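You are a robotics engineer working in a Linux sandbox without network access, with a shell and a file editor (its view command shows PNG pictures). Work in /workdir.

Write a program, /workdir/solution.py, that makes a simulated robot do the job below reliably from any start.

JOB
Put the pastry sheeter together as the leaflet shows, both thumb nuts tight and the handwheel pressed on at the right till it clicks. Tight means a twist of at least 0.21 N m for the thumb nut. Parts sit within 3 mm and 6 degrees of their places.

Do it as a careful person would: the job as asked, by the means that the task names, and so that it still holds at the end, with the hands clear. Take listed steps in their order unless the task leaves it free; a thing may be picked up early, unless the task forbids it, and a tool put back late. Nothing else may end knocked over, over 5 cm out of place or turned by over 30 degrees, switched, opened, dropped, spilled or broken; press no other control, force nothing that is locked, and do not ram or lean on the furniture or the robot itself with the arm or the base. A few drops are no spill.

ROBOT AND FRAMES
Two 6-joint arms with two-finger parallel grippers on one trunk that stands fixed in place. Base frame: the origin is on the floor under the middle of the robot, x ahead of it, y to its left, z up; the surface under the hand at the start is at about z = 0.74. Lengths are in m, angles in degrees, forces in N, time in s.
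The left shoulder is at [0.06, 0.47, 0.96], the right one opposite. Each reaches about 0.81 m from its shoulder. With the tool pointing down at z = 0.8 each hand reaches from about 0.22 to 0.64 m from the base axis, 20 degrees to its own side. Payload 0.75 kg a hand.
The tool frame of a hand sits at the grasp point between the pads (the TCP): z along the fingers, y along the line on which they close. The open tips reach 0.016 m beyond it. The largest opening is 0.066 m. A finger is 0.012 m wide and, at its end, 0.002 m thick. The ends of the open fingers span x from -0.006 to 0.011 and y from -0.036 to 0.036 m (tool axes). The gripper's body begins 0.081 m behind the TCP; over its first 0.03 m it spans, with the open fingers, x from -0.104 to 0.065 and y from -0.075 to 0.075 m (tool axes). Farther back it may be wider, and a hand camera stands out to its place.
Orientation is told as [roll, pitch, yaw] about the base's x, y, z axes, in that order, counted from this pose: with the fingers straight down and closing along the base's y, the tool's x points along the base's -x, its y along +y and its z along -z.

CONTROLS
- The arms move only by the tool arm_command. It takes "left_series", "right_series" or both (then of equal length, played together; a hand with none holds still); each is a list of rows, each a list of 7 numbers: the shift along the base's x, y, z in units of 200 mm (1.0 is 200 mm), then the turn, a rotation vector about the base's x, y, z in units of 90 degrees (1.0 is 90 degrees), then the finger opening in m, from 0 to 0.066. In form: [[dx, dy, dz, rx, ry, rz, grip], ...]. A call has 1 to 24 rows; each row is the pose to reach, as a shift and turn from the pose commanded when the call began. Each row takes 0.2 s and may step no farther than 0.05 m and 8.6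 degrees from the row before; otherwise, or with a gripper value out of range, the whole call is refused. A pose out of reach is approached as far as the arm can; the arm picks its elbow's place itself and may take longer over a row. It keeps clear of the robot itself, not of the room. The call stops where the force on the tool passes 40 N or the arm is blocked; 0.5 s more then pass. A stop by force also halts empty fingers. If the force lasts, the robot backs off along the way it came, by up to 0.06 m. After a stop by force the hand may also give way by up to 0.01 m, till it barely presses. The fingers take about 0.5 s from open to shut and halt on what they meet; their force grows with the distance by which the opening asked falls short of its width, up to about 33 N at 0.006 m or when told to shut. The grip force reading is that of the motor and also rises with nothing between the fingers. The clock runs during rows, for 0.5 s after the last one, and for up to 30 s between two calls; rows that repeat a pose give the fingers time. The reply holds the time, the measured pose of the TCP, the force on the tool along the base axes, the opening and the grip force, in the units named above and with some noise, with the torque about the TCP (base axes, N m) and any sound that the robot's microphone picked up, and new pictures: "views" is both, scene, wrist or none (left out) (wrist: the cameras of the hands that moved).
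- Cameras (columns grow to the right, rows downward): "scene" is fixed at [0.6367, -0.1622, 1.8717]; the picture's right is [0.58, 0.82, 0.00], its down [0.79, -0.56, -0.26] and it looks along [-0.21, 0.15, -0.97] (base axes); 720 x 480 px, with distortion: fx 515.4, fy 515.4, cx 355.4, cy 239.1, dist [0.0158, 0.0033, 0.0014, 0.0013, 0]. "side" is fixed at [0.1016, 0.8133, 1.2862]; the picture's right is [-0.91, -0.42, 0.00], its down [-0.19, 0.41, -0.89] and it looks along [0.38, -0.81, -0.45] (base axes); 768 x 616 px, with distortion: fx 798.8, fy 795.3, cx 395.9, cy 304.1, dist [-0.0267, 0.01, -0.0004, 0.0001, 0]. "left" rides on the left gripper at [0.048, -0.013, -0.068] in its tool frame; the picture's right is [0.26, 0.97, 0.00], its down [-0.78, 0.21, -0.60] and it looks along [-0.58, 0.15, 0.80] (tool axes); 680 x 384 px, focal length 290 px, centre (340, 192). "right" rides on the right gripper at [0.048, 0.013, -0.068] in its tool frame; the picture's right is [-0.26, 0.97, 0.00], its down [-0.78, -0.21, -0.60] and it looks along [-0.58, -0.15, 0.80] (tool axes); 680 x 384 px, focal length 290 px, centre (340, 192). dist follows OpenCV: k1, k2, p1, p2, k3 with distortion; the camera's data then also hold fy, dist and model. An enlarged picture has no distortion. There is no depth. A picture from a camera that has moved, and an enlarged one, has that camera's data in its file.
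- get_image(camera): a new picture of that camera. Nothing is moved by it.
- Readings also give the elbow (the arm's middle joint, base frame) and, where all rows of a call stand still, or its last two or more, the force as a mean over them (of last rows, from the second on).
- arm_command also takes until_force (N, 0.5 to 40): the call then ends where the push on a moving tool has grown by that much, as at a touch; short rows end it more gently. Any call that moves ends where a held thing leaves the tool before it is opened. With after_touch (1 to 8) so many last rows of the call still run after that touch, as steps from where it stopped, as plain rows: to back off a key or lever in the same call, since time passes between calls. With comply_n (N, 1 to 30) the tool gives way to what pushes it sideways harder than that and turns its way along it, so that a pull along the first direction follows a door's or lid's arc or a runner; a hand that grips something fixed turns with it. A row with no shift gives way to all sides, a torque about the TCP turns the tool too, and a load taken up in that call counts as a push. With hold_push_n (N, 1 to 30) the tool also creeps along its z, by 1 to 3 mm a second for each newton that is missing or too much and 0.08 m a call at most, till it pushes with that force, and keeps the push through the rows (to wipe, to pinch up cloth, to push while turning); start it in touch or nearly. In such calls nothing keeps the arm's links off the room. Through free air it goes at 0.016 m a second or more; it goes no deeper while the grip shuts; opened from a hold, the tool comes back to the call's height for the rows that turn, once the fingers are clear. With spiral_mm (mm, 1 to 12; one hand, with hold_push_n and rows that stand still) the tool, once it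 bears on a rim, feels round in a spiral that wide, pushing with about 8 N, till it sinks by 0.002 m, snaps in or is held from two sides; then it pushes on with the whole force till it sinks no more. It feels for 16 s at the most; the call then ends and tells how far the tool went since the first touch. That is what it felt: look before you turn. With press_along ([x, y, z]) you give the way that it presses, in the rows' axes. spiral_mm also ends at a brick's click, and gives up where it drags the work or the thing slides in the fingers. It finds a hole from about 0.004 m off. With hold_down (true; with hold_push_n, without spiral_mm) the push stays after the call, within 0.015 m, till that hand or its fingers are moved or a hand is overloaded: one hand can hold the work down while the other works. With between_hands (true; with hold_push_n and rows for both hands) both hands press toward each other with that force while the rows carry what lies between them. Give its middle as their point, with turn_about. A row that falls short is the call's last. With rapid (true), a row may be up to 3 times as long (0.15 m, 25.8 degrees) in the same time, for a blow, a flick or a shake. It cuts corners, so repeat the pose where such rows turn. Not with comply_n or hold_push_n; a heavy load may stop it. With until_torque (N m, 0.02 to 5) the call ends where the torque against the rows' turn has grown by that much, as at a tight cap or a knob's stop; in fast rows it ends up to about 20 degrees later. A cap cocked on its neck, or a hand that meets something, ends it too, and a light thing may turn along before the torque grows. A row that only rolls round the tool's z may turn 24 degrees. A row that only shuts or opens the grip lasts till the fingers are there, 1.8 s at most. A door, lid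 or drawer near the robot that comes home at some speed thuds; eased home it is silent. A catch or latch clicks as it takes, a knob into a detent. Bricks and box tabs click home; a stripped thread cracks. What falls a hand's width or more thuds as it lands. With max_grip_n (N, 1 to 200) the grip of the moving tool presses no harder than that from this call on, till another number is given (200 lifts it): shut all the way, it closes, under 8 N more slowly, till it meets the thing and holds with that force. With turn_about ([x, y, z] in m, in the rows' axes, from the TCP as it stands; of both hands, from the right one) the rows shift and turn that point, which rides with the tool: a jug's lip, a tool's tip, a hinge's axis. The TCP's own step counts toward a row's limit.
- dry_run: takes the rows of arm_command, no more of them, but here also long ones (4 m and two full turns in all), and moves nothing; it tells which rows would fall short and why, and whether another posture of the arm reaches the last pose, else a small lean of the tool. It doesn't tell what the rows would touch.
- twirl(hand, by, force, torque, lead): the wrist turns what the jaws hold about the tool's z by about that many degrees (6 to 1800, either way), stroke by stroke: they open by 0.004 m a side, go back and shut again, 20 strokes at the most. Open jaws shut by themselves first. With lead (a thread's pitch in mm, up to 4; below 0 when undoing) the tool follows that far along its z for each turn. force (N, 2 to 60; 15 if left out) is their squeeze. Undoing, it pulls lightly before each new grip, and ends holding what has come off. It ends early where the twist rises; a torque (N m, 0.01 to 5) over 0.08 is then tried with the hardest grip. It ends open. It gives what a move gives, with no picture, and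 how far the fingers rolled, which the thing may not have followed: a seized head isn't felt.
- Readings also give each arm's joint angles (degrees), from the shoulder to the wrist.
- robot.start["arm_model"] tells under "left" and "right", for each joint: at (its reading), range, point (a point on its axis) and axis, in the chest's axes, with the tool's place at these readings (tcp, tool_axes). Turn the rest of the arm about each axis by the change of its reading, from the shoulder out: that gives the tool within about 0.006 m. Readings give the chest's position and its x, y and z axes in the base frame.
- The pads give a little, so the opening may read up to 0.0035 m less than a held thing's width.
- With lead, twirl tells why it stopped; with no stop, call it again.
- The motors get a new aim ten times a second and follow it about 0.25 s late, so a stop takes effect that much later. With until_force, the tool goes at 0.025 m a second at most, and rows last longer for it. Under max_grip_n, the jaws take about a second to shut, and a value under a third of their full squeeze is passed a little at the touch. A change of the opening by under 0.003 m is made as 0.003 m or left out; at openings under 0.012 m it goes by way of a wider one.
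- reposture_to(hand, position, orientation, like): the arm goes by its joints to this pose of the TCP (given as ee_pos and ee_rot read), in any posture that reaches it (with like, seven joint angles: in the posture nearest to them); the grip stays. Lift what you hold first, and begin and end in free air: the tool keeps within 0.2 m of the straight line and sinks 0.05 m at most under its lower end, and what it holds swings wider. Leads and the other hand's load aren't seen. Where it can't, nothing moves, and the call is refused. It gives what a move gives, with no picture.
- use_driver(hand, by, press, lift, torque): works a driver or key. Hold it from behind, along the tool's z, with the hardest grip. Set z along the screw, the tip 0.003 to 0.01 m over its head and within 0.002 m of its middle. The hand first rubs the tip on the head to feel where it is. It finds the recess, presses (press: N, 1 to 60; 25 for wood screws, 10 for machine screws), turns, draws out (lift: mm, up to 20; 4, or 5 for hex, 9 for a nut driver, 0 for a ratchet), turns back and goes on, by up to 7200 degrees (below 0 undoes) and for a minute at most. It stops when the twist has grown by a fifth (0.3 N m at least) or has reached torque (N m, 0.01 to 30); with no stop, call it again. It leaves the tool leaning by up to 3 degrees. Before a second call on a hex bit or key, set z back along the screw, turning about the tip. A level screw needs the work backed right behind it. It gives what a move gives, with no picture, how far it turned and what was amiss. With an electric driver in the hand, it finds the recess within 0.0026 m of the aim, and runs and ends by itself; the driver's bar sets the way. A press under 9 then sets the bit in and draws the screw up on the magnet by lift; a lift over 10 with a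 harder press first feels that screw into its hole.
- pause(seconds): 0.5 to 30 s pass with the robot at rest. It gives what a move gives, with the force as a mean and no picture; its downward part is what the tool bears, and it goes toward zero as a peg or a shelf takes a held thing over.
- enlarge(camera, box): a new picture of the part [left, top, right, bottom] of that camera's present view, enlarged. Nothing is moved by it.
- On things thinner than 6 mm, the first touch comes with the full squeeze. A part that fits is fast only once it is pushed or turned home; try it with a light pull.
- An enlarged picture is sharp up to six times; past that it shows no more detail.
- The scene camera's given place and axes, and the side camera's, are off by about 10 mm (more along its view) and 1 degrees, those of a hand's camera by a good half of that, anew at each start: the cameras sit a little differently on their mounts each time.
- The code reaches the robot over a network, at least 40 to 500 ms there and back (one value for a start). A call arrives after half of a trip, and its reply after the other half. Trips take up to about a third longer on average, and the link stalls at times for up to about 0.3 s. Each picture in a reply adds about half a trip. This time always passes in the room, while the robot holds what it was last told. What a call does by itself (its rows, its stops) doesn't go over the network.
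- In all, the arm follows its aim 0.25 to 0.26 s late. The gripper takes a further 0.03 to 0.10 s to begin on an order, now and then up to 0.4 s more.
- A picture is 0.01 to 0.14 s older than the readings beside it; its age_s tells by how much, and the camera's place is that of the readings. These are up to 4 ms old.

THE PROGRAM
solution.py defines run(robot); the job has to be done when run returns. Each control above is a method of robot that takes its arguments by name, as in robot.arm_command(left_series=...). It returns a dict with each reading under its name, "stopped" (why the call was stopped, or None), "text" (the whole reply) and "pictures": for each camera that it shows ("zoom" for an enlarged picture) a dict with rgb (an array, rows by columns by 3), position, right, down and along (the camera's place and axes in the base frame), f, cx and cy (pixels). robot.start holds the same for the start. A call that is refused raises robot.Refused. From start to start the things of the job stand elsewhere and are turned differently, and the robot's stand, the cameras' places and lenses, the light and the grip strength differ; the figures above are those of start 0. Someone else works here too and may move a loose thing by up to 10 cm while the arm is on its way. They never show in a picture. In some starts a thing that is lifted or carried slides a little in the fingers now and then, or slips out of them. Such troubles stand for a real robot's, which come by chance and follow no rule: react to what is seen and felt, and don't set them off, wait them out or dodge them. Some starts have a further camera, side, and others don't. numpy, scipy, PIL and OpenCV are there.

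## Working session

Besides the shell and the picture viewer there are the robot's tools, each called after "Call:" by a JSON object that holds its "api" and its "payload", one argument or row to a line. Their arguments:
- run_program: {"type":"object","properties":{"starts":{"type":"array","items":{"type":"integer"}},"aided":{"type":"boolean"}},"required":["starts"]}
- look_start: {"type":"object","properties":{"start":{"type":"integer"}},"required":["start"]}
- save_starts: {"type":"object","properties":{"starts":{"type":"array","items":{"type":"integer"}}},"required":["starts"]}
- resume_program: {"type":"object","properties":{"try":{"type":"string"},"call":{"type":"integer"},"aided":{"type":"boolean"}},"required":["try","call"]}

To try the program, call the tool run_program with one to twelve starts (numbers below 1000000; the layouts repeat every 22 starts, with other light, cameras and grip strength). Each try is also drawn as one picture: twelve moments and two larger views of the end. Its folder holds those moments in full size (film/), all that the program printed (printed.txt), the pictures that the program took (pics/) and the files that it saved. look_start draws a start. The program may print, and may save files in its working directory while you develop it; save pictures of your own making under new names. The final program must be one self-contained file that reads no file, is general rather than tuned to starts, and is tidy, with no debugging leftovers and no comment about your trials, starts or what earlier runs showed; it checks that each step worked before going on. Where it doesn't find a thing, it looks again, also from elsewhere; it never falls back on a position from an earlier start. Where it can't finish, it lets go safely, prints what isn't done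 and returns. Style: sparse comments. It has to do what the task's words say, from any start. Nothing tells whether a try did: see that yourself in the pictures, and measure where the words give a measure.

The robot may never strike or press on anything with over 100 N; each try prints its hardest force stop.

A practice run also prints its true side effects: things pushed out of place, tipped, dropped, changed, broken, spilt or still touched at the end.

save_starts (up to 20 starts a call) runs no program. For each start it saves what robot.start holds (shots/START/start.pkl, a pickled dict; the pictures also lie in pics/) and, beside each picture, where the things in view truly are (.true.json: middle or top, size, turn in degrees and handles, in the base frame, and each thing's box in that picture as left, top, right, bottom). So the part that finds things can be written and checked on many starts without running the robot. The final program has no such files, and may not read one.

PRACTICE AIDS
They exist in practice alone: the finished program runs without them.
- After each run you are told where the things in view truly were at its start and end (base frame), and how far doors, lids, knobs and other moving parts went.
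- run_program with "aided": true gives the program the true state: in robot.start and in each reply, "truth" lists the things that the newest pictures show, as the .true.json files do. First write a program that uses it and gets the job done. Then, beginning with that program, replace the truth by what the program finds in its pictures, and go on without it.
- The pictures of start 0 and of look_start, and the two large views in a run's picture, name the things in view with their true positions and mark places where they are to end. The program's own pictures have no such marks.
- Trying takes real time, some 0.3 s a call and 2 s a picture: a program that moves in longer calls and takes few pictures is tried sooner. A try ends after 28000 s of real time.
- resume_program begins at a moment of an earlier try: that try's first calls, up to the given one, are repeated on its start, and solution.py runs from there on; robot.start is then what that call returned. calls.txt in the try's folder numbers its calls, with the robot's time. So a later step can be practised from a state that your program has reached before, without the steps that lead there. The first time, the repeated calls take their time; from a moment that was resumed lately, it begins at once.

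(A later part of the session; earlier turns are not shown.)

```bash
cd /workdir; cat src/90_job.py; cat dev/harness.py dev/mk.sh dev/x_go.py dev/x_res.py dev/t_plan.py dev/core.py
```

```text
# ---------------------------------------------------------------- the job

PITCH = 1.25 * MM
TIGHT = 0.24
PATIENCE = 8


class Fitting:
    """A held part on its way into its seat; heights are distances still to go."""

    def __init__(self, arm, hold):
        self.arm, self.hold, self.seat = arm, hold, hold.seat

    def tool(self, height, lean=0.0):
        return pose(self.seat.lean * lean - self.seat.way * height) @ self.hold.T @ inv(self.arm.load.T)

    def height(self):
        ends = self.seat.kind.ends
        return ((apply(self.hold.T, ends) - apply(self.arm.tool @ self.arm.load.T, ends)) @ self.seat.way).max()

    def error(self): #DBG
        return offset(self.arm.tool @ self.arm.load.T, self.hold.T) / UNITS #DBG

    def poise(self, height, lean):
        """Stops short of a gate, with the arm's heading right; the other joints move on the way in."""
        for _ in range(3):
            path = self.arm.trace([self.tool(height, lean)])
            self.arm.follow(path, 0.011)
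            log('  above', self.error()) #DBG
            if abs(self.arm.q[0] - path[-1][0]) < 0.07 * DEG:
                break


class Job(Handling):

    def align(self, arm, seat, thorough=False):
        """Measures the held part and the sheeter in one shot, or the sheeter from aside if it is hidden."""
        shot = arm.shoot(np.vstack([arm.load_box(), arm.load_box() + seat.way * 0.03]))
        self.feel_steady(arm, shot)
        if arm.sight(shot, [FRAME], self.bodies()) > 150 or not thorough:
            return
        here, terrain, vantages = arm.tool, self.terrain(), []
        for step in itertools.product((-0.06, 0, 0.06), (-0.08, 0, 0.08), [0.025]):
            T = moved(here, np.array(step))
            if arm.postures(T[None])[1][0] < 4 and terrain.clearance(arm.outline(moved(T, -0.02 * Z), arm.opening)) == 4:
                aside = Shot(T @ arm.model.mount, shot.views[:1], shot.riders)
                vantages.append((len(aside.visible(shot.views[0], FRAME, self.bodies())[0]), T))
        if vantages:
            arm.line(moved(here, 0.012 * Z), max(vantages, key=lambda v: v[0])[1], pace=0.02)
            arm.sight(arm.shoot(FRAME.shape.vertices), [FRAME], self.bodies())
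            arm.line(moved(here, 0.012 * Z), pace=0.02)

    def enter(self, fitting, gate):
        """Tries the part against the guides, lightly, until it slips in between them."""
        arm, seat = fitting.arm, fitting.seat
        inside = max(gate - 7 * MM, fitting.hold.release - 3 * MM)
        fresh = fitting.height() < gate + 0.05
        for attempt in range(10):
            fitting.poise(gate + 6 * MM + 5 * norm(seat.lean), -2)
            if not fresh:
                self.align(arm, seat)
                if norm(np.cross(offset(fitting.tool(0, -2), arm.tool)[:3], seat.way)) > 1.2 * MM:
                    fitting.poise(gate + 6 * MM + 5 * norm(seat.lean), -2)
            ramp = [fitting.tool(gate + 5 * MM, -2), fitting.tool(gate + 1.5 * MM, 1.2)] if seat.lean.any() else []
            arm.line(*ramp, fitting.tool(inside, 0.8), pace=0.004, free=False)
            log('  peck ', fitting.error()) #DBG
            if seat.kind.long:
                self.feel(arm, arm.shoot(arm.load_box()), True)
            if fitting.height() < gate - 2.5 * MM:
                return
            if norm(offset(fitting.tool(0), fitting.hold.tool)[3:]) > 8 * DEG:
                raise Trouble(f'the {seat.label} has turned in the fingers')
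            arm.line(moved(arm.tool, -0.008 * seat.way), fitting.tool(gate + 0.012 + 5 * norm(seat.lean), -2))
            fresh = attempt % 3 != 1
        raise Trouble(f'the {seat.label} does not enter')

    def slide_in(self, fitting):
        arm, seat = fitting.arm, fitting.seat
        for gate in seat.gates:
            self.enter(fitting, gate)
        if seat.label in STOP_AT: raise Halt() #DBG
        depth = max(fitting.hold.release, seat.short)
        for push in (0, 5, 12, 20):
            arm.line(fitting.tool(fitting.hold.release - push * MM), pace=0.004 if seat.short else 0.008, free=False)
            log('  down ', push, fitting.error()) #DBG
            if fitting.height() < depth + 2 * MM:
                return
        if fitting.height() > min(depth + 6 * MM, seat.gates[-1] - 3 * MM):
            raise Trouble(f'the {seat.label} sticks on the way in')

    def insert(self, arm, hold):
        seat, fitting, terrain = hold.seat, Fitting(arm, hold), self.terrain()
        clear = seat.gates[0] + 0.014
        arm.go(arm.above(fitting.tool(clear), terrain), terrain)
        self.align(arm, seat, True)
        arm.heard.clear()
        try:
            self.slide_in(fitting)
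        except Trouble:
            arm.line(moved(arm.tool, -seat.way * max(clear - fitting.height(), 0.005)), free=False)
            raise
        part = self.let_go(arm, hold.opening)
        part.seat = seat
        self.inspect(arm, part, not seat.short or arm.clicked and not seat.way[2])

    def measure(self, shots, part, home):
        """Fits a part that was left at its seat. Returns the score, whether it sits right, and whether that is sure."""
        seat, others, best = part.seat, self.bodies(part), None
        gap = np.clip(seat.distance(part.T), 0, 0 if home else seat.gates[-1])
        expected = moved(seat.nearest(part.T), -seat.way * gap)
        for scale in (1, 3):
            part.T = expected
            prior = stiffness((1 + 2 * np.abs(seat.way)) * MM * scale, (2 + 10 * seat.axle) * DEG * scale)
            located = search(part, shots, [part], others, prior, 0.7 * MM * scale ** 0.5, 600 * scale, 2, 4)
            if best is None or located.score > best.score + 0.05:
                best = located
            if best.score > 0.65:
                break
        part.T = best.T
        seated = seat.nearest(part.T)
        gap = np.clip(seat.distance(part.T), 0, 0 if home else seat.gates[-1] - 5.5 * MM)
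        shift = norm(part.centre - apply(seated, part.shape.centre) + seat.way * gap)
        slant, spread = norm(offset(part.T, seated)[3:]), np.sqrt(np.trace(np.linalg.inv(best.information)[:3, :3]))
        log(f' inspect {seat.label} {best.score:.2f} n {best.count}', offset(part.T, seated) / UNITS, 'sd', np.sqrt(np.diag(np.linalg.inv(best.information))) / UNITS) #DBG
        keep('inspect', shots[-1], [part], others) #DBG
        upright = slant < (3.5 if not seat.short else 5.5 if home else 10) * DEG
        return best.score, best.score > 0.45 and shift < 2.4 * MM and upright, shift + 2 * spread < 3 * MM

    def inspect(self, arm, part, home):
        """Makes sure that a part is at home in its seat, or else that it is well on its way."""
        seat, shots = part.seat, []

        def rating(camera):
            sights = [unit(part.centre - T[:3, 3]) for T in [camera] + [s.T for s in shots]]
            aside = Shot(camera, shots[0].views[:1], shots[0].riders)
            seen = len(aside.visible(aside.views[0], part, self.bodies(), 2)[0])
            return np.log(seen + 1) + 2 * norm(np.cross(sights[0], seat.way)) + norm(np.cross(sights[0], sights[1:]), axis=1).min()

        while arm:
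            shots.append(arm.shoot(apply(seat.nearest(part.T), part.shape.vertices)))
            arm.sight(shots[-1], [FRAME], self.bodies())
            score, right, sure = self.measure(shots, part, home)
            if right and (sure or len(shots) > 1) or len(shots) > 2:
                break
            arm = self.look_at(part.centre, (0.17, 0.26), rating)
        if not right:
            part.seat = None
            if score < 0.45:
                self.parts.remove(part)
            raise Trouble(f'the {seat.label} does not sit right')
        seat.done = home

    def twist(self, arm, tools, axis):
        """The twist that a nut holds out in a slow stroke, less the friction of the arm's joints."""
        arm.set_grip(0.04)
        arm.line(*tools[::-1], pace=0.02)
        readings = []
        for k in range(1, 13):
            arm.line(moved(tools[0], np.r_[0, 0, 0, -4 * k * DEG * Z], axis), free=False)
            readings.append(arm.wrench(axis)[1][2])
            if k == 3:
                arm.set_grip(0)
        arm.set_grip(0.04)
        log('  twists', np.array(readings)) #DBG
        return np.mean(sorted(readings)[-2:]) - np.mean(readings[:3])

    def screw(self, nut):
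        """Turns a nut down its stud until the pads slip on it."""
        seat = nut.seat
        arm, tools = widest_stroke(self, nut, seat)
        axis, height = seat.T[:3, 3], np.clip(seat.distance(nut.T), 0, seat.short + 1 * MM)
        gain, twists = PITCH * (len(tools) - 1) / 48, []
        self.take_turn(arm)
        arm.go(backed_off(moved(tools[-1], height * Z)), self.terrain(), 0.04)
        arm.sight(arm.shoot(), [FRAME], self.bodies())
        arm.reach(moved(tools[-1], height * Z), 2 * MM)
        while height > -1.5 * MM and not (len(twists) > 5 and min(twists[-2:]) > np.median(twists) + 0.1):
            height -= gain
            poses, path = pose(max(height, 0) * Z) @ tools, [arm.q]
            for T in poses[::-1]:
                path.insert(0, arm.readings(T, path[0]))
            arm.stroke(path[:-1], 0.04)
            if not arm.spans(28.5 * MM):
                break
            nut.T = moved(seat.T, max(height, 0) * Z)
            twists.append(arm.wrench(axis)[1][2])
        log(f'  strokes {len(twists)} h {height/MM:.1f} op {arm.opening/MM:.1f}', np.array(twists)) #DBG
        twist = self.twist(arm, poses, axis)
        arm.line(backed_off(arm.tool))
        self.inspect(arm, nut, twist > TIGHT)
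        if not seat.done:
            raise Trouble(f'the {seat.label} holds only {twist:.2f} N m')
        print(f'The {seat.label} holds {twist:.2f} N m.')

    def press_home(self, wheel):
        """Presses on the middle of the wheel, harder step by step, until it clicks."""
        arm, T = pressing_pose(self, wheel)
        self.take_turn(arm)
        arm.go(moved(T, -0.045 * Y), self.terrain(), 0)
        arm.sight(arm.shoot(), [FRAME], self.bodies())
        arm.reach(moved(T, -6 * MM * Y), 2 * MM)
        arm.heard.clear()
        try:
            for force in range(2, 36, 3):
                arm.press(moved(T, Y * max(offset(arm.tool, T)[1], 0)), force * Y)
                if arm.clicked or norm(offset(arm.tool, T)[:3:2]) > 7 * MM:
                    break
        finally:
            arm.line(arm.tool, moved(T, -0.045 * Y), free=False, grip=0)
        self.inspect(arm, wheel, arm.clicked)
        if not wheel.seat.done:
            raise Trouble('the handwheel has not clicked')
        print('The handwheel has clicked.')

    def advance(self, seat):
        """Takes the next step towards filling a seat."""
        for part in self.parts:
            if part.seat is seat and seat.short:
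                return self.screw(part) if seat.way[2] else self.press_home(part)
            if part.seat is seat:
                return self.inspect(self.look_at(part.centre, (0.17, 0.26), lambda camera: 0), part, True)
        arm = next((a for a in self.arms if a.load), None) or self.fetch(seat)
        move = plan(self, arm.load, seat, arm)
        return (self.insert if move.end.seat else self.set_down)(arm, move.end)

    def fill(self, seat):
        troubles, upset = [], False
        for _ in range(20):
            log('==', seat.label) #DBG
            try:
                if upset:
                    upset = False
                    self.recover()
                upset = True
                self.advance(seat)
                upset = False
            except Trouble as trouble:
                log('TROUBLE', trouble) #DBG
                troubles.append(trouble)
            checkpoint(self) #DBG
            if seat.done:
                return
            if len(troubles) > PATIENCE:
                raise troubles[-1]
        raise Trouble(f'the {seat.label} gets no nearer to its place')


def run(robot):
    job = Job(robot)
    try:
        job.set_up()
        job.find(*job.kinds.values())
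        checkpoint(job) #DBG
        for seat in job.seats:
            job.fill(seat)
    except (Trouble, robot.Refused) as trouble:
        print(f'Giving up: {trouble}.')
    job.stand_back()
    undone = [seat.label for seat in job.seats if not seat.done]
    print(f'Not done: {", ".join(undone)}.' if undone else 'The sheeter is put together.')
import traceback
class Rec:
    def __init__(self, robot):
        self.__dict__.update(r=robot, start=robot.start, Refused=robot.Refused, calls=0, last=robot.start)
    def __getattr__(self, name):
        f = getattr(self.r, name)
        def call(**k):
            self.calls += 1
            out = f(**k)
            if 'time' in out and 'left_ee_pos' in out: self.last = out
            if 'heard' in out.get('text', '') or out.get('stopped'):
                log('   !', name, out.get('stopped'), [l for l in out.get('text', '').split('\n') if 'heard' in l])
            return out
        return call
def harness(body):
    def run(robot):
        cv2.setNumThreads(1)
        robot = Rec(robot); DEV.update(on=True, robot=robot)
        try: body(robot)
        except Exception:
            log(traceback.format_exc()); print(traceback.format_exc()[-500:])
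        import resource; log('END cpu', round(time.process_time()), 'rss', resource.getrusage(0).ru_maxrss>>10)
    return run
ARM_STATE = ('q', 'aim', 'grip', 'sag', 'band', 'unsure', 'fix', 'width', 'opening')
def slim(start):
    s = {k: v for k, v in start.items() if k != 'pictures'}
    s['pictures'] = {n: {k: v for k, v in p.items() if k != 'rgb'} for n, p in start['pictures'].items()}
    return s
def save_state(job):
    r = DEV['robot']
    d = dict(start=slim(r.start), scene=job.scene, calls=r.calls, done=[s.done for s in job.seats],
             parts=[(p.name, p.T, job.seats.index(p.seat) if p.seat else None) for p in job.parts],
             arms=[dict({k: getattr(a, k) for k in ARM_STATE}, adrift=a.adrift, base0=a.model.base0, x=a.model.x, cov=a.model.covariance,
                        sightings=a.model.sightings, load=a.load and (a.load.name, a.load.T)) for a in job.arms])
    pickle.dump(d, open(f'ck_{r.calls}.pkl', 'wb')); log('checkpoint', r.calls)
def restore(robot, run, call):
    import glob
    d = pickle.load(open(sorted(glob.glob(f'/workdir/runs/{run}*/ck_{call}.pkl'), key=len)[0], 'rb'))
    robot.start, robot.calls = d['start'], d['calls']
    job = Job(robot); job.scene = d['scene']; job.arms = []
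    for name, T, seat in d['parts']:
        p = Part(job.kinds[name], T); p.seat = None if seat is None else job.seats[seat]; job.parts.append(p)
    for i, s in enumerate(job.seats): s.done = d['done'][i] if 'done' in d else any(p.seat is s for p in job.parts)
    for side, s in zip(('left', 'right'), d['arms']):
        a = Arm(robot, side, s['base0']); job.arms.append(a)
        for k in ARM_STATE: setattr(a, k, s[k])
        a.model._use(s['x']); a.model.covariance, a.model.sightings = s['cov'], s['sightings']
        a.adrift = s.get('adrift', False); job.trunk = Body(TRUNK, a.model.base, 'trunk')
        a.load = s['load'] and Part(job.kinds[s['load'][0]], s['load'][1])
    return job
#!/bin/bash
# mk.sh extra files... -> solution.py (dev build)
cd /workdir; (echo 'import os; os.environ.setdefault("OPENBLAS_NUM_THREADS","1")'; cat src/*.py dev/harness.py "$@") > solution.py; python3 -m py_compile solution.py
PATIENCE = 4
run = harness(run)
PATIENCE = 4
@harness
def run(robot):
    job = restore(robot, RUN, CALL)
    try:
        for i in WHICH:
            if not job.seats[i].done: job.fill(job.seats[i])
    except Halt: checkpoint(job); return
    except Trouble as t: print('Giving up', t)
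    job.stand_back()
from core import *
K=kinds()
class Stub:
    def __init__(s,st): s.start=st
def world(s):
    st=start(s); tr=truth(s); W=true_world(tr); w=Workplace.__new__(Workplace)
    w.kinds=K; w.seats=make_seats(K); w.parts=[]; w.trunk=Body(TRUNK,inv(W),'trunk'); w.arms=[Arm(Stub(st),side,inv(W)) for side in('left','right')]
    for t in tr:
        k=K[t['name']]; c=apply(inv(W),t['centre']); yaw=(t['yaw']-90)*DEG-turn_vector(W[:3,:3])[2]
        if k.holder is not None: T=k.holder
        else:
            h=t['foot_top_z'][1]-t['foot_top_z'][0]; r=0
            if t['tilt']>150: r=2
            elif t['tilt']>40: r=1 if (h<0.023 or 'nut' in k.name) else 2
            T=pose(c*[1,1,0],turn(Z*yaw))@k.rests[r]
            T=min(settle(k,T),key=lambda T:abs(apply(T,k.shape.centre)[2]-c[2]))
        w.parts.append(Part(k,T))
    return w
if __name__=='__main__':
  for s in map(int,sys.argv[1:]):
    w=world(s); out=[]; t0=time.time()
    for seat in w.seats:
        loose=[p for p in w.parts if p.kind is seat.kind and not p.seat]; part=max(loose,key=lambda p:p.centre[1]); txt=''
        try:
            for i in range(4):
                m=plan(w,part,seat); part.T=m.end.T
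                if i==0: c=m.cost
                txt+=m.arm.side[0].upper()
                if m.end.seat: break
            txt+=f'{c:.0f}/{np.degrees(np.arccos(-(m.end.T@m.grasp.T)[2,2])):.0f}'
            if 'nut' in seat.label: a,t=widest_stroke(w,part,seat); txt+=f's{len(t)}'
            if 'wheel' in seat.label: a,T=pressing_pose(w,part); txt+=f'r{m.end.release/MM:.0f}p{a.side[0]}{np.degrees(np.arccos(T[1,2])):.0f}'
        except Trouble as e: txt+='FAIL'
        part.T=seat.T; part.seat=seat; out.append(txt)
    print(s,' '.join(out),f'{time.time()-t0:.0f}s',flush=True)
import glob,sys,pickle,time,json
sys.path.insert(0,'/workdir'); sys.path.insert(0,'/workdir/dev')
for _f in sorted(glob.glob('/workdir/src/*.py')):
    exec(compile(open(_f).read(),_f,'exec'))
from sheet import sheet
np.set_printoptions(suppress=True,precision=2,linewidth=170)
def load(run,name='log.pkl'): return pickle.load(open(f'/workdir/runs/{run}/{name}','rb'))
def draw(shot,view,bodies,others=(),up=1,gap=3,gamma=0.8,crop=None,reach=0.6*MM):
    im=(255*(view.rgb[...,::-1]/255.)**gamma).astype(np.uint8)
    im=cv2.resize(im,None,fx=up,fy=up,interpolation=cv2.INTER_CUBIC)
    one=Shot(shot.T,[view],shot.riders); allp=[]
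    for b in bodies:
        P,t=one.visible(view,b,others,gap)
        if not len(P): continue
        m=Matches(one,view,b,P,t,reach); s=m.support(); allp.append(m.uv)
        for (u,v),q in zip((m.uv+0.5)*up-0.5,s):
            cv2.circle(im,(int(round(u*16)),int(round(v*16))),int(8*up**.5),(0,255,0) if q>0.4 else (255,0,255),-1,cv2.LINE_AA,4)
    if crop is not None and allp:
        p=np.vstack(allp)*up; lo=np.maximum(p.min(0)-crop,0).astype(int); hi=(p.max(0)+crop).astype(int)
        im=im[lo[1]:hi[1],lo[0]:hi[0]]
    return im
from truth import truth
def start(s): return pickle.load(open(f'/workdir/shots/{s}/start.pkl','rb'))
def true_world(things):
    g=[t for t in things if t['name']=='finger guard'][0]; R=turn(Z*(g['yaw']+90)*DEG)
    return pose(np.r_[g['centre'][:2],0.755]+R@X*0.170,R)
_K={}
def kinds():
    if not _K: _K.update(make_kinds())
    return _K
def unpack(e):
    name,T,margin,corners=e
    if corners is not None:
        s=Shape()
        for c in corners: s.solid(c/MM)
        return Body(s.done(),T,name,margin)
    if name in kinds(): return Part(kinds()[name],T)
    return {'frame':FRAME,'mat':MAT,'holders':HOLDERS,'leaflet':LEAFLET}[name]
def kept(run,n):
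    d=pickle.load(open(sorted(glob.glob(f'/workdir/runs/{run}*/keep/{n:03d}.pkl'),key=len)[0],'rb'))
    vs=[View(dict(rgb=cv2.imdecode(j,1)[...,::-1].copy(),f=f,cx=c[0]+.5,cy=c[1]+.5)) for j,f,c in d['views']]
    return Shot(d['T'],vs,[unpack(e) for e in d['riders']]),[unpack(e) for e in d['bodies']],[unpack(e) for e in d['others']]
```

```bash
cd /workdir; cat dev/lv.sh dev/show.py dev/t_sh.py dev/mv1.py; ls runs | tail -12; dev/lv.sh 028_start28 0 9999 'grep END\|TROUBLE\|==' 150 | tail -40
```

```text
#!/bin/bash
# lv.sh run from to : log lines between two calls
awk -v a=$2 -v b=$3 '{ if (match($0,/ c[0-9]+ k/)) { c=substr($0,RSTART+2,RLENGTH-4)+0; if (c>=a && c<=b) print } }' /workdir/runs/$1/log.txt | sed 's/ sd \[.*//; s/^\[ *[0-9]* /[/; s/  */ /g' | grep -v "${4:-checkpoint}" | cut -c1-${5:-140}
# show.py cols width run:n[:view[:crop]] ...
from core import *
ims=[];lab=[]
for a in sys.argv[3:]:
    r=a.split(':'); sh,b,o=kept(r[0],int(r[1])); v=sh.views[int(r[2]) if len(r)>2 and r[2] else -1]
    ims.append(draw(sh,v,b,o+b,crop=int(r[3]) if len(r)>3 else None,gap=7,up=1.5)); lab.append(a)
sheet(ims,'/workdir/v/a.png',int(sys.argv[1]),int(sys.argv[2]),lab)
from core import *
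from t_plan import Stub
def rd(p):
    R=[]
    with open(p,'rb') as f:
        while True:
            try: R.append(pickle.load(f))
            except EOFError: return R
st=start(0); A={s:Arm(Stub(st),s,np.eye(4)) for s in('left','right')}
def tq(arm,q,w):
    T,points,axes=arm.chain.forward(q)
    t=lambda p,w:abs(axes[1]@np.cross(p-points[1],-w*Z))
    return t(0.35*points[1]+0.65*points[2],7.7)+t((points[2]+points[4])/2,7.3)+t(apply(T,-0.135*Z),8.8), t(T[:3,3],w)
rows=[]
for p in sorted(glob.glob('/workdir/runs/0*/moves.pkl')):
    for m in rd(p):
        if 'aims' not in m or not len(m['aims']): continue
        w=kinds()[m['load']].weight if m['load'] else 0
        qs=[m['before'],*m['path']]
        ups=[(sum(tq(A[m['side']],a,w)),a) for a,b in zip(qs,qs[1:]) if b[1]<a[1]-0.5*DEG]
        if ups:
            t,a=max(ups,key=lambda u:u[0]); rows.append((t,tq(A[m['side']],a,w)[0],p.split('/')[3],m['call'],m['load'],(m['q'][1]-m['path'][-1][1])/DEG,(m['path'][-1][1]-m['before'][1])/DEG))
rows.sort(key=lambda r:-r[0])
for r in rows[:26]: print('%.1f own %.1f %s c%d %s miss %.1f of %.1f'%r)
print('unloaded'); 
for r in [r for r in rows if not r[4]][:4]: print('%.1f own %.1f %s c%d %s miss %.1f of %.1f'%r)
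import pickle,sys,numpy as np
np.set_printoptions(suppress=True,precision=1,linewidth=170)
def rd(p):
    R=[]
    with open(p,'rb') as f:
        while True:
            try: R.append(pickle.load(f))
            except EOFError: return R
run,a,b=sys.argv[1],int(sys.argv[2]),int(sys.argv[3])
for r in rd(f'/workdir/runs/{run}/torques.pkl'):
    if a<=r['call']<=b: print(r['call'],r['side'][0],'q',np.degrees(r['q']),'aim-q',np.degrees(r['aim']-r['q']),'tau',r['tau'],'F',r['w'][:3])
026_start7
027_start7
028_start23
028_start25
028_start26
028_start28
028_start30
028_start31
028_start33
028_start37
028_start38
028_start43
[c604 k175] sight right wrong 0.6 score 0.66 n 150 [-0.02 -0.57 -0.16 0.05 -0.03 0.04]
[c604 k176] inspect right thumb nut 0.59 n 280 [ 0.5 -0.19 7.1 0.18 -0.72 0. ]
[c604 k177] checkpoint 604
[c604 k177] stroke right 6.9 n 11 tilt 20 cam up False
[c606 k177] sight right wrong 0.5 score 0.00 n 0 [0. 0. 0. 0. 0. 0.]
[c641 k178] strokes 34 h -1.8 op 28.1 [0.05 0.09 0.11 0.13 0.08 0.11 0.11 0.07 0.09 0.13 0.09 0.09 0.1 0.08 0.08 0.13 0.06 0.1 0.08 0.09 0.1 0.07 0.1 
[c658 k178] twists [ 0.05 0.07 -0.01 0.16 0.33 0.52 0.43 0.34 0.28 0.24 0.15 0.23]
[c661 k178] sight right wrong 0.5 score 0.71 n 61 [-0.13 -0.13 -0.06 -0.12 0.06 -0.09]
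[c661 k179] inspect right thumb nut 0.65 n 354 [-1.23 -0.47 0.77 -0.82 3.39 0. ]
[c661 k180] checkpoint 661
[c661 k180] plan handwheel: right g25 w14 cost 4.8 via 0 tilt [1, 60] open 20 rel 2 
[c664 k180] recheck handwheel 0.79 0.79 n 504 p=[-148. -190.3 37.3] r=[-0.1 2.8 -0.1] by [-0.25 -0.25 -0.48]
[c665 k181] at grasp [ 0.26 -0.05 0.83 0.08 -0.12 -0.09]
[c666 k181] shut 13.7 of 14.0 force 31.1 [ 0.16 -0.13 0.43 0.07 -0.03 0.01]
[c669 k181] feel 0.84 n 511 scale 1 [ 0.01 -0.22 -0.68 -0.14 -0.17 -0.09]
[c669 k182] plan handwheel: right g42 w14 cost 4.3 via 0 tilt [60] open 20 rel 2 
[c672 k182] feel 0.89 n 481 scale 0.4 [ 0.01 0.02 -0.07 -0. 0. -0.06]
[c672 k183] sight right wrong 0.5 score 0.75 n 287 [-0.33 0.88 -0.29 0.02 -0.07 -0.31]
[c673 k184] above [ 0.53 -22.63 0.13 -0.09 -0.34 -0.05]
[c674 k184] peck [ 0.55 -9.67 -0.06 0.11 -0.19 -0.15]
[c675 k184] down 0 [-0.07 -2.75 -0.27 0.07 -0.18 -0.02]
[c680 k184] sight right wrong 0.5 score 0.84 n 222 [-0.75 0.92 -0.07 -0.13 -0.1 -0.49]
[c680 k185] inspect handwheel 0.86 n 582 [-0.21 -2.29 -0.84 0.24 0. -0.08]
[c680 k186] checkpoint 680
[c680 k186] pressing right [ 0 75 0] 0.7 level 1
[c680 k186] pressing right [ 0 75 30] 0.7 level 2
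[c680 k186] pressing right [ 0 75 330] 0.7 level 3
[c683 k186] sight right wrong 0.5 score 0.64 n 99 [-0.59 -0.36 0.76 -0.17 0.08 -0.12]
[c686 k187] press [0. 2. 0.] torque [ 0.87 -0.06 -0.13 0.07 0.08 0. ] lead [ 0.65 -0.13 -0.43 0.06 -0.1 0.22]
[c687 k187] press [0. 5. 0.] torque [ 2.18 -0.16 -0.33 0.17 0.2 0. ] lead [ 1.14 -0.44 -0.54 0.09 0.08 0.34]
[c688 k187] press [0. 8. 0.] torque [ 3.48 -0.26 -0.53 0.27 0.32 0.01] lead [ 1.63 -0.69 -0.62 0.21 0.21 0.32]
[c689 k187] press [ 0. 11. 0.] torque [ 4.79 -0.36 -0.73 0.37 0.44 0.01] lead [ 2.08 -0.87 -0.7 0.27 0.34 0.33]
[c690 k187] press [ 0. 14. 0.] torque [ 6.09 -0.45 -0.93 0.47 0.56 0.01] lead [ 2.48 -1.05 -0.59 0.37 0.35 0.37]
[c691 k187] ! arm_command None ['heard: snap']
[c691 k187] press [ 0. 17. 0.] torque [ 7.4 -0.55 -1.13 0.57 0.68 0.01] lead [ 2.93 -1.14 -0.57 0.52 0.39 0.32]
[c694 k187] sight right wrong 0.5 score 0.78 n 196 [-0.35 -0.31 0.59 -0.21 0.07 -0.06]
[c694 k188] inspect handwheel 0.85 n 872 [ 0.03 0.86 -0.34 -0.06 0. 0.34]
[c694 k189] checkpoint 694
[c695 k189] adrift [-0.86 -0.05 0.44 0.56 -0.35 -1.15]
[c696 k189] END cpu 99 rss 254
```

View /workdir/start0/pics/000_side.png

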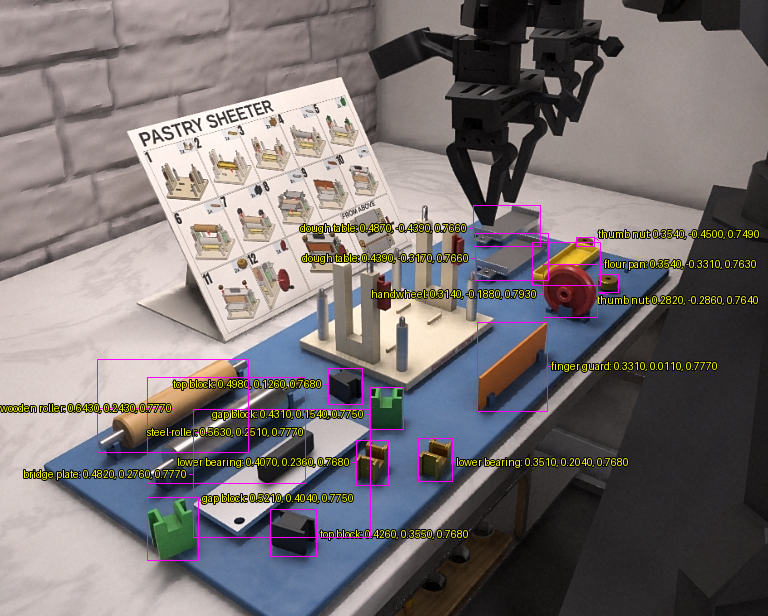

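```bash
cd /workdir/dev; export OMP_NUM_THREADS=1; python3 t_sh.py; grep -n 'steel\|TROUBLE\|!' ../runs/028_start25/log.txt | cut -c1-190 | head -30;  grep -n 'steel\|TROUBLE\|!' ../runs/028_start43/log.txt | cut -c1-190 | head -30
```

```text
12.3 own 9.5 028_start43 c217 steel roller miss 3.0 of -3.6
12.2 own 9.5 028_start43 c220 steel roller miss -0.0 of -1.8
11.8 own 9.1 028_start25 c177 steel roller miss 0.1 of -3.6
11.8 own 8.9 025_start13 c131 steel roller miss 0.5 of -21.8
11.7 own 9.7 022_start12 c93 bridge plate miss 0.2 of -3.7
11.7 own 9.6 022_start12 c95 bridge plate miss -0.5 of -29.3
11.7 own 9.6 028_start28 c440 bridge plate miss 0.3 of -13.6
11.7 own 9.6 019_start0 c590 bridge plate miss 0.2 of -1.7
11.6 own 9.0 019_start0 c224 steel roller miss 1.0 of -3.7
11.6 own 8.9 028_start38 c192 steel roller miss 0.8 of -10.0
11.6 own 9.6 028_start26 c456 bridge plate miss 0.4 of -4.3
11.6 own 9.6 019_start0 c334 wooden roller miss 0.3 of -3.5
11.6 own 9.0 019_start0 c226 steel roller miss 0.1 of 1.0
11.6 own 8.9 028_start25 c192 steel roller miss -2.2 of -26.0
11.6 own 9.5 028_start26 c459 bridge plate miss 0.3 of -27.3
11.6 own 9.5 022_start0 c119 bridge plate miss 0.1 of -15.3
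11.5 own 9.6 019_start0 c336 wooden roller miss 0.9 of -9.6
11.5 own 9.5 028_start28 c423 bridge plate miss -0.3 of -8.4
11.5 own 9.6 025_start19 c104 bridge plate miss -0.3 of -7.9
11.2 own 9.1 028_start33 c265 wooden roller miss -0.1 of -1.8
11.2 own 8.9 028_start26 c220 steel roller miss -0.1 of -3.8
11.2 own 9.1 028_start33 c268 wooden roller miss 0.6 of -1.9
11.2 own 9.1 028_start33 c266 wooden roller miss 0.3 of -0.5
11.1 own 8.8 028_start26 c223 steel roller miss 0.4 of -24.9
11.1 own 9.0 028_start33 c272 wooden roller miss 0.3 of -4.1
11.1 own 9.1 019_start7 c552 bridge plate miss 0.1 of -2.5
unloaded
10.2 own 10.2 019_start0 c326 None miss -0.1 of -7.8
10.1 own 10.1 028_start33 c193 None miss -0.6 of -6.6
10.0 own 10.0 028_start43 c167 None miss -0.2 of -6.7
10.0 own 10.0 028_start23 c140 None miss -0.2 of -7.0
16:[ 155 c59 k15]  confirm steel roller 0.71 0.71 n 357 p=[  9.2 289.1  21.7] r=[-0.1 -0.  -0.1]
100:[ 460 c167 k57] == steel roller
101:[ 462 c167 k57]  plan steel roller: left g38 w37 cost 4.0 via 0 tilt [15, 47] open 50 rel 1 
102:[ 474 c171 k57]  recheck steel roller 0.76 0.76 n 273 p=[  8.7 289.4  21.3] r=[-0.2 -0.   0.1] by [-0.48  0.34 -0.39]
106:[ 489 c178 k59]  plan steel roller: left g98 w37 cost 3.2 via 0 tilt [47] open 50 rel 1 
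107:[ 493 c179 k59]    ! arm_command stopped in row 5 (left hand): the arm was blocked; the commanded pose is now the measured one []
108:[ 493 c179 k59] TROUBLE the left arm was stopped: stopped in row 5 (left hand): the arm was blocked; the commanded pose is now the measured one
110:[ 493 c179 k59] == steel roller
112:[ 495 c180 k60]  plan steel roller: left g98 w37 cost 3.2 via 0 tilt [47] open 50 rel 1 
113:[ 499 c181 k60]    ! arm_command stopped in row 5 (left hand): the arm was blocked; the commanded pose is now the measured one []
114:[ 499 c181 k60] TROUBLE the left arm was stopped: stopped in row 5 (left hand): the arm was blocked; the commanded pose is now the measured one
116:[ 499 c181 k60] == steel roller
118:[ 500 c182 k61]  plan steel roller: left g98 w37 cost 3.3 via 0 tilt [47] open 50 rel 1 
119:[ 504 c183 k61]    ! arm_command stopped in row 5 (left hand): the arm was blocked; the commanded pose is now the measured one []
120:[ 504 c183 k61] TROUBLE the left arm was stopped: stopped in row 5 (left hand): the arm was blocked; the commanded pose is now the measured one
122:[ 504 c183 k61] == steel roller
124:[ 506 c184 k62]  plan steel roller: left g98 w37 cost 3.4 via 0 tilt [47] open 50 rel 1 
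125:[ 510 c185 k62]    ! arm_command stopped in row 5 (left hand): the arm was blocked; the commanded pose is now the measured one []
126:[ 510 c185 k62] TROUBLE the left arm was stopped: stopped in row 5 (left hand): the arm was blocked; the commanded pose is now the measured one
128:[ 510 c185 k62] == steel roller
130:[ 512 c186 k63]  plan steel roller: left g98 w37 cost 3.3 via 0 tilt [47] open 50 rel 1 
131:[ 516 c187 k63]    ! arm_command stopped in row 5 (left hand): the arm was blocked; the commanded pose is now the measured one []
132:[ 516 c187 k63] TROUBLE the left arm was stopped: stopped in row 5 (left hand): the arm was blocked; the commanded pose is now the measured one
134:[ 519 c188 k63]    ! arm_command stopped in row 7 (left hand): the force on the tool passed its limit at 40 N (the readings are from after the stop); the commanded pose is now the measur
136:[ 524 c190 k64]    ! arm_command stopped in row 9 (left hand): the force on the tool passed its limit at 43 N (the readings are from after the stop); the commanded pose is now the measur
17:[ 120 c55 k15]  confirm steel roller 0.75 0.74 n 387 p=[  9.4 289.6  22.4] r=[-0.1  0.1 -0. ]
50:[ 206 c91 k38] TROUBLE the flour pan has turned in the fingers
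63:[ 249 c105 k44] TROUBLE the flour pan has shifted in the fingers
120:[ 433 c178 k64]    ! arm_command stopped in row 8 (right hand): the held thing left the tool; the commanded pose is now the measured one []
121:[ 433 c178 k64] TROUBLE the right arm was stopped: stopped in row 8 (right hand): the held thing left the tool; the commanded pose is now the measured one
144:[ 503 c209 k74] == steel roller
145:[ 505 c209 k74]  plan steel roller: left g10 w37 cost 20.7 via 2 tilt [21, 15] open 50 rel 0 p=[-140.  237.   19.] r=[  0.   0. 180.]
147:[ 515 c213 k74]  recheck steel roller 0.72 0.72 n 272 p=[  9.9 289.8  20.7] r=[-0.3  0.2 -0.1] by [ 0.49  0.19 -1.68]
151:[ 528 c218 k76]  plan steel roller: left g98 w37 cost 19.9 via 2 tilt [16] open 50 rel 0 p=[-140.  237.   19.] r=[  0.   0. 180.]
152:[ 533 c219 k76]    ! arm_command stopped in row 5 (left hand): the arm was blocked; the commanded pose is now the measured one []
153:[ 533 c219 k76] TROUBLE the left arm was stopped: stopped in row 5 (left hand): the arm was blocked; the commanded pose is now the measured one
155:[ 533 c219 k76] == steel roller
157:[ 539 c221 k77]  plan steel roller: left g98 w37 cost 19.9 via 2 tilt [16] open 50 rel 0 p=[-140.  237.   19.] r=[  0.   0. 180.]
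158:[ 544 c222 k77]    ! arm_command stopped in row 5 (left hand): the arm was blocked; the commanded pose is now the measured one []
159:[ 544 c222 k77] TROUBLE the left arm was stopped: stopped in row 5 (left hand): the arm was blocked; the commanded pose is now the measured one
161:[ 544 c222 k77] == steel roller
163:[ 547 c223 k78]  plan steel roller: left g98 w37 cost 19.9 via 2 tilt [16] open 50 rel 0 p=[-140.  237.   19.] r=[  0.   0. 180.]
164:[ 553 c224 k78]    ! arm_command stopped in row 6 (left hand): the arm was blocked; the commanded pose is now the measured one []
165:[ 553 c224 k78] TROUBLE the left arm was stopped: stopped in row 6 (left hand): the arm was blocked; the commanded pose is now the measured one
167:[ 553 c224 k78] == steel roller
169:[ 556 c225 k79]  plan steel roller: left g98 w37 cost 19.9 via 2 tilt [16] open 50 rel 0 p=[-140.  237.   19.] r=[  0.   0. 180.]
170:[ 562 c226 k79]    ! arm_command stopped in row 6 (left hand): the arm was blocked; the commanded pose is now the measured one []
171:[ 562 c226 k79] TROUBLE the left arm was stopped: stopped in row 6 (left hand): the arm was blocked; the commanded pose is now the measured one
173:[ 562 c226 k79] == steel roller
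175:[ 565 c227 k80]  plan steel roller: left g98 w37 cost 19.9 via 2 tilt [16] open 50 rel 0 p=[-140.  237.   19.] r=[  0.   0. 180.]
176:[ 570 c228 k80]    ! arm_command stopped in row 6 (left hand): the force on the tool passed its limit at 40 N (the readings are from after the stop); the commanded pose is now the measur
177:[ 570 c228 k80] TROUBLE the left arm was stopped: stopped in row 6 (left hand): the force on the tool passed its limit at 40 N (the readings are from after the stop); the commanded pose 
179:[ 573 c229 k80]    ! arm_command stopped in row 9 (left hand): the force on the tool passed its limit at 40 N (the readings are from after the stop); the commanded pose is now the measur
181:[ 577 c231 k81]    ! arm_command stopped in row 9 (left hand): the force on the tool passed its limit at 45 N (the readings are from after the stop); the commanded pose is now the measur
183:[ 581 c233 k82]    ! arm_command stopped in row 8 (left hand): the force on the tool passed its limit at 40 N (the readings are from after the stop); the commanded pose is now the measur
```

```bash
cd /workdir/dev; export OMP_NUM_THREADS=1; python3 mv1.py 028_start25 170 193; echo; python3 mv1.py 028_start43 212 234; grep -n '^ *179\b' ../runs/028_start25/calls.txt | cut -c1-900; ls ../runs/028_start25
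```

```text
170 l q [ 25.2  47.   62.4  14.1  66.3 100.2] aim-q [ 0.  -0.5 -0.4  0.2 -0.2 -0.2] tau [ 0.4  1.5  3.2 -0.2  2.1 -0. ] F [-9.8  4.7 -0.2]
172 l q [25.5 50.6 64.1 14.8 60.3 98.4] aim-q [ 0.2 -0.  -0.4  0.1  0.2  0. ] tau [-0.5 -1.3 -1.2 -0.1 -0.3 -0. ] F [ 2.8 -0.4  1.9]
173 l q [25.5 51.1 64.  14.7 60.7 98.6] aim-q [ 0.2 -0.4 -0.7 -0.   0.   0.2] tau [ 0.2  0.7  2.9 -0.2  2.   0. ] F [-10.1   5.3   2. ]
174 l q [25.5 51.1 63.  14.7 61.3 98.8] aim-q [ 0.2 -3.2  0.3  0.2 -0.7  0.1] tau [-0.2  1.8  0.4 -0.2 -0.4 -0.1] F [ 2.4 -0.8 -3.9]
175 l q [25.5 51.  63.6 14.8 60.8 98.7] aim-q [ 0.2 -3.1  0.4  0.  -0.3 -0.1] tau [-0.8 -1.1 -4.   0.1 -2.8 -0. ] F [14.2 -6.5 -2.5]
176 l q [25.5 50.7 64.1 14.8 60.5 98.6] aim-q [ 0.2 -2.8 -0.1  0.  -0.   0. ] tau [-0.7 -2.1 -3.8  0.2 -2.2 -0. ] F [11.3 -4.9  0.3]
177 l q [25.5 47.3 63.4 14.3 64.7 99.7] aim-q [ 0.  -3.9 -1.3 -0.   0.5  0.5] tau [ 0.1  5.7  3.  -0.4 -0.   0. ] F [ -0.4  -0.2 -10.4]
192 l q [ 30.4  17.  118.1  25.9  38.3  89.3] aim-q [ 0.3  2.1  1.   1.2 -1.3 -1.2] tau [-0.1  0.3 -0.6 -0.1 -0.3 -0. ] F [ 2.2 -1.2 -1.2]

214 l q [ 40.4  55.9  54.8 -21.8  65.2 -42.2] aim-q [-0.1 -0.4 -0.2 -0.3 -0.1  0.3] tau [-0.4  0.6  2.1  0.1  1.7 -0. ] F [-7.1  5.6  1.5]
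215 l q [ 40.6  56.1  54.8 -21.9  65.2 -41.9] aim-q [ 0.1 -0.6  0.1 -0.1 -0.3  0.1] tau [-0.5 -0.7  0.3 -0.2  0.7 -0. ] F [-1.9  2.3  2.3]
216 l q [ 40.5  56.1  54.8 -21.9  65.1 -42. ] aim-q [ 0.1 -0.6  0.1 -0.1 -0.2  0.2] tau [-0.8  0.3  2.4  0.1  2.1  0. ] F [-8.3  7.3  2.8]
217 l q [ 40.5  55.5  54.1 -21.3  68.9 -43.7] aim-q [ 0.  -6.6 -1.3 -0.4  0.6 -0.3] tau [ 0.8  6.7  0.5  0.6 -3.   0. ] F [ 10.7  -8.6 -16.3]
220 l q [ 40.5  53.9  51.3 -21.   72.1 -44.8] aim-q [ 0.  -3.6  1.2  0.1 -0.6  0.2] tau [ 0.   5.6  2.6  0.7 -0.4  0. ] F [  0.9  -0.6 -10.4]
179:179 381.0 s arm_command
calls.txt
ck_100.pkl
ck_122.pkl
ck_142.pkl
ck_167.pkl
ck_179.pkl
ck_181.pkl
ck_183.pkl
ck_185.pkl
ck_187.pkl
ck_74.pkl
film
film.png
keep
log.txt
moves.pkl
pics
printed.txt
solution.py
torques.pkl
```

```bash
cd /workdir; for s in 23 25 26 28 30 31 33 37 38 43; do echo "-- $s"; grep 'TROUBLE\|heard\|END' runs/028_start$s/log.txt | cut -c1-130 | uniq -f3 | head -12; done; grep -h 'left the tool' runs/0*/log.txt | grep -c '!'
```

```text
-- 23
[ 435 c149 k54] TROUBLE the flour pan does not sit right
[ 435 c149 k54] TROUBLE no grasp takes the flour pan to its place
[ 446 c152 k54] END cpu 50 rss 338
-- 25
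[ 493 c179 k59] TROUBLE the left arm was stopped: stopped in row 5 (left hand): the arm was blocked; the commanded pose is now the
[ 499 c181 k60] TROUBLE the left arm was stopped: stopped in row 5 (left hand): the arm was blocked; the commanded pose is now the
[ 504 c183 k61] TROUBLE the left arm was stopped: stopped in row 5 (left hand): the arm was blocked; the commanded pose is now the
[ 510 c185 k62] TROUBLE the left arm was stopped: stopped in row 5 (left hand): the arm was blocked; the commanded pose is now the
[ 516 c187 k63] TROUBLE the left arm was stopped: stopped in row 5 (left hand): the arm was blocked; the commanded pose is now the
[ 552 c201 k66] END cpu 38 rss 274
-- 26
[ 210 c76 k34] TROUBLE the flour pan has shifted in the fingers
[2416 c561 k161] TROUBLE no grasp takes the thumb nut to its place
[2437 c563 k161] END cpu 100 rss 270
-- 28
[1076 c432 k144] TROUBLE the bridge plate sticks on the way in
[1189 c480 k157] TROUBLE the thumb nut has shifted in the fingers
[2662 c691 k187]    ! arm_command None ['heard: snap']
[2672 c696 k189] END cpu 99 rss 254
-- 30
[ 162 c70 k31] TROUBLE no grasp takes the flour pan to its place
[ 169 c70 k31] END cpu 21 rss 245
-- 31
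[ 278 c112 k40] TROUBLE out of reach for the left arm
[ 280 c113 k41] TROUBLE out of reach for the left arm
[ 282 c114 k42] TROUBLE out of reach for the left arm
[ 285 c115 k43] TROUBLE out of reach for the left arm
[ 287 c116 k44] TROUBLE out of reach for the left arm
[ 306 c125 k45] END cpu 30 rss 284
-- 33
[ 398 c177 k63] TROUBLE the steel roller has shifted in the fingers
[ 586 c255 k88] TROUBLE the wooden roller cannot be made out in the hand
[ 586 c256 k89] TROUBLE the wooden roller cannot be made out in the hand
[ 608 c265 k94] TROUBLE the wooden roller cannot be made out in the hand
[ 610 c267 k95] TROUBLE the wooden roller cannot be made out in the hand
[ 618 c270 k96] TROUBLE the wooden roller cannot be made out in the hand
[ 645 c279 k97] END cpu 50 rss 255
-- 37
[ 169 c76 k32] TROUBLE the fingers missed the flour pan
[ 225 c98 k39] TROUBLE the flour pan has turned in the fingers
[ 317 c126 k47] TROUBLE the flour pan has turned in the fingers
[ 398 c154 k55] TROUBLE the flour pan has turned in the fingers
[ 480 c182 k63] TROUBLE the flour pan has turned in the fingers
[ 503 c191 k64] END cpu 52 rss 268
-- 38
[ 880 c362 k118] TROUBLE the right arm was stopped: stopped in row 11 (right hand): the held thing left the tool; the commanded po
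[ 925 c383 k124] TROUBLE the dough table has shifted in the fingers
[ 936 c389 k126] TROUBLE the dough table has shifted in the fingers
[1292 c482 k146] TROUBLE the back dough table does not enter
[1710 c574 k166] END cpu 86 rss 335
-- 43
[ 206 c91 k38] TROUBLE the flour pan has turned in the fingers
[ 249 c105 k44] TROUBLE the flour pan has shifted in the fingers
[ 433 c178 k64] TROUBLE the right arm was stopped: stopped in row 8 (right hand): the held thing left the tool; the commanded pose
[ 533 c219 k76] TROUBLE the left arm was stopped: stopped in row 5 (left hand): the arm was blocked; the commanded pose is now the
[ 544 c222 k77] TROUBLE the left arm was stopped: stopped in row 5 (left hand): the arm was blocked; the commanded pose is now the
[ 553 c224 k78] TROUBLE the left arm was stopped: stopped in row 6 (left hand): the arm was blocked; the commanded pose is now the
[ 562 c226 k79] TROUBLE the left arm was stopped: stopped in row 6 (left hand): the arm was blocked; the commanded pose is now the
[ 570 c228 k80] TROUBLE the left arm was stopped: stopped in row 6 (left hand): the force on the tool passed its limit at 40 N (th
[ 585 c235 k83] END cpu 51 rss 285
4
```

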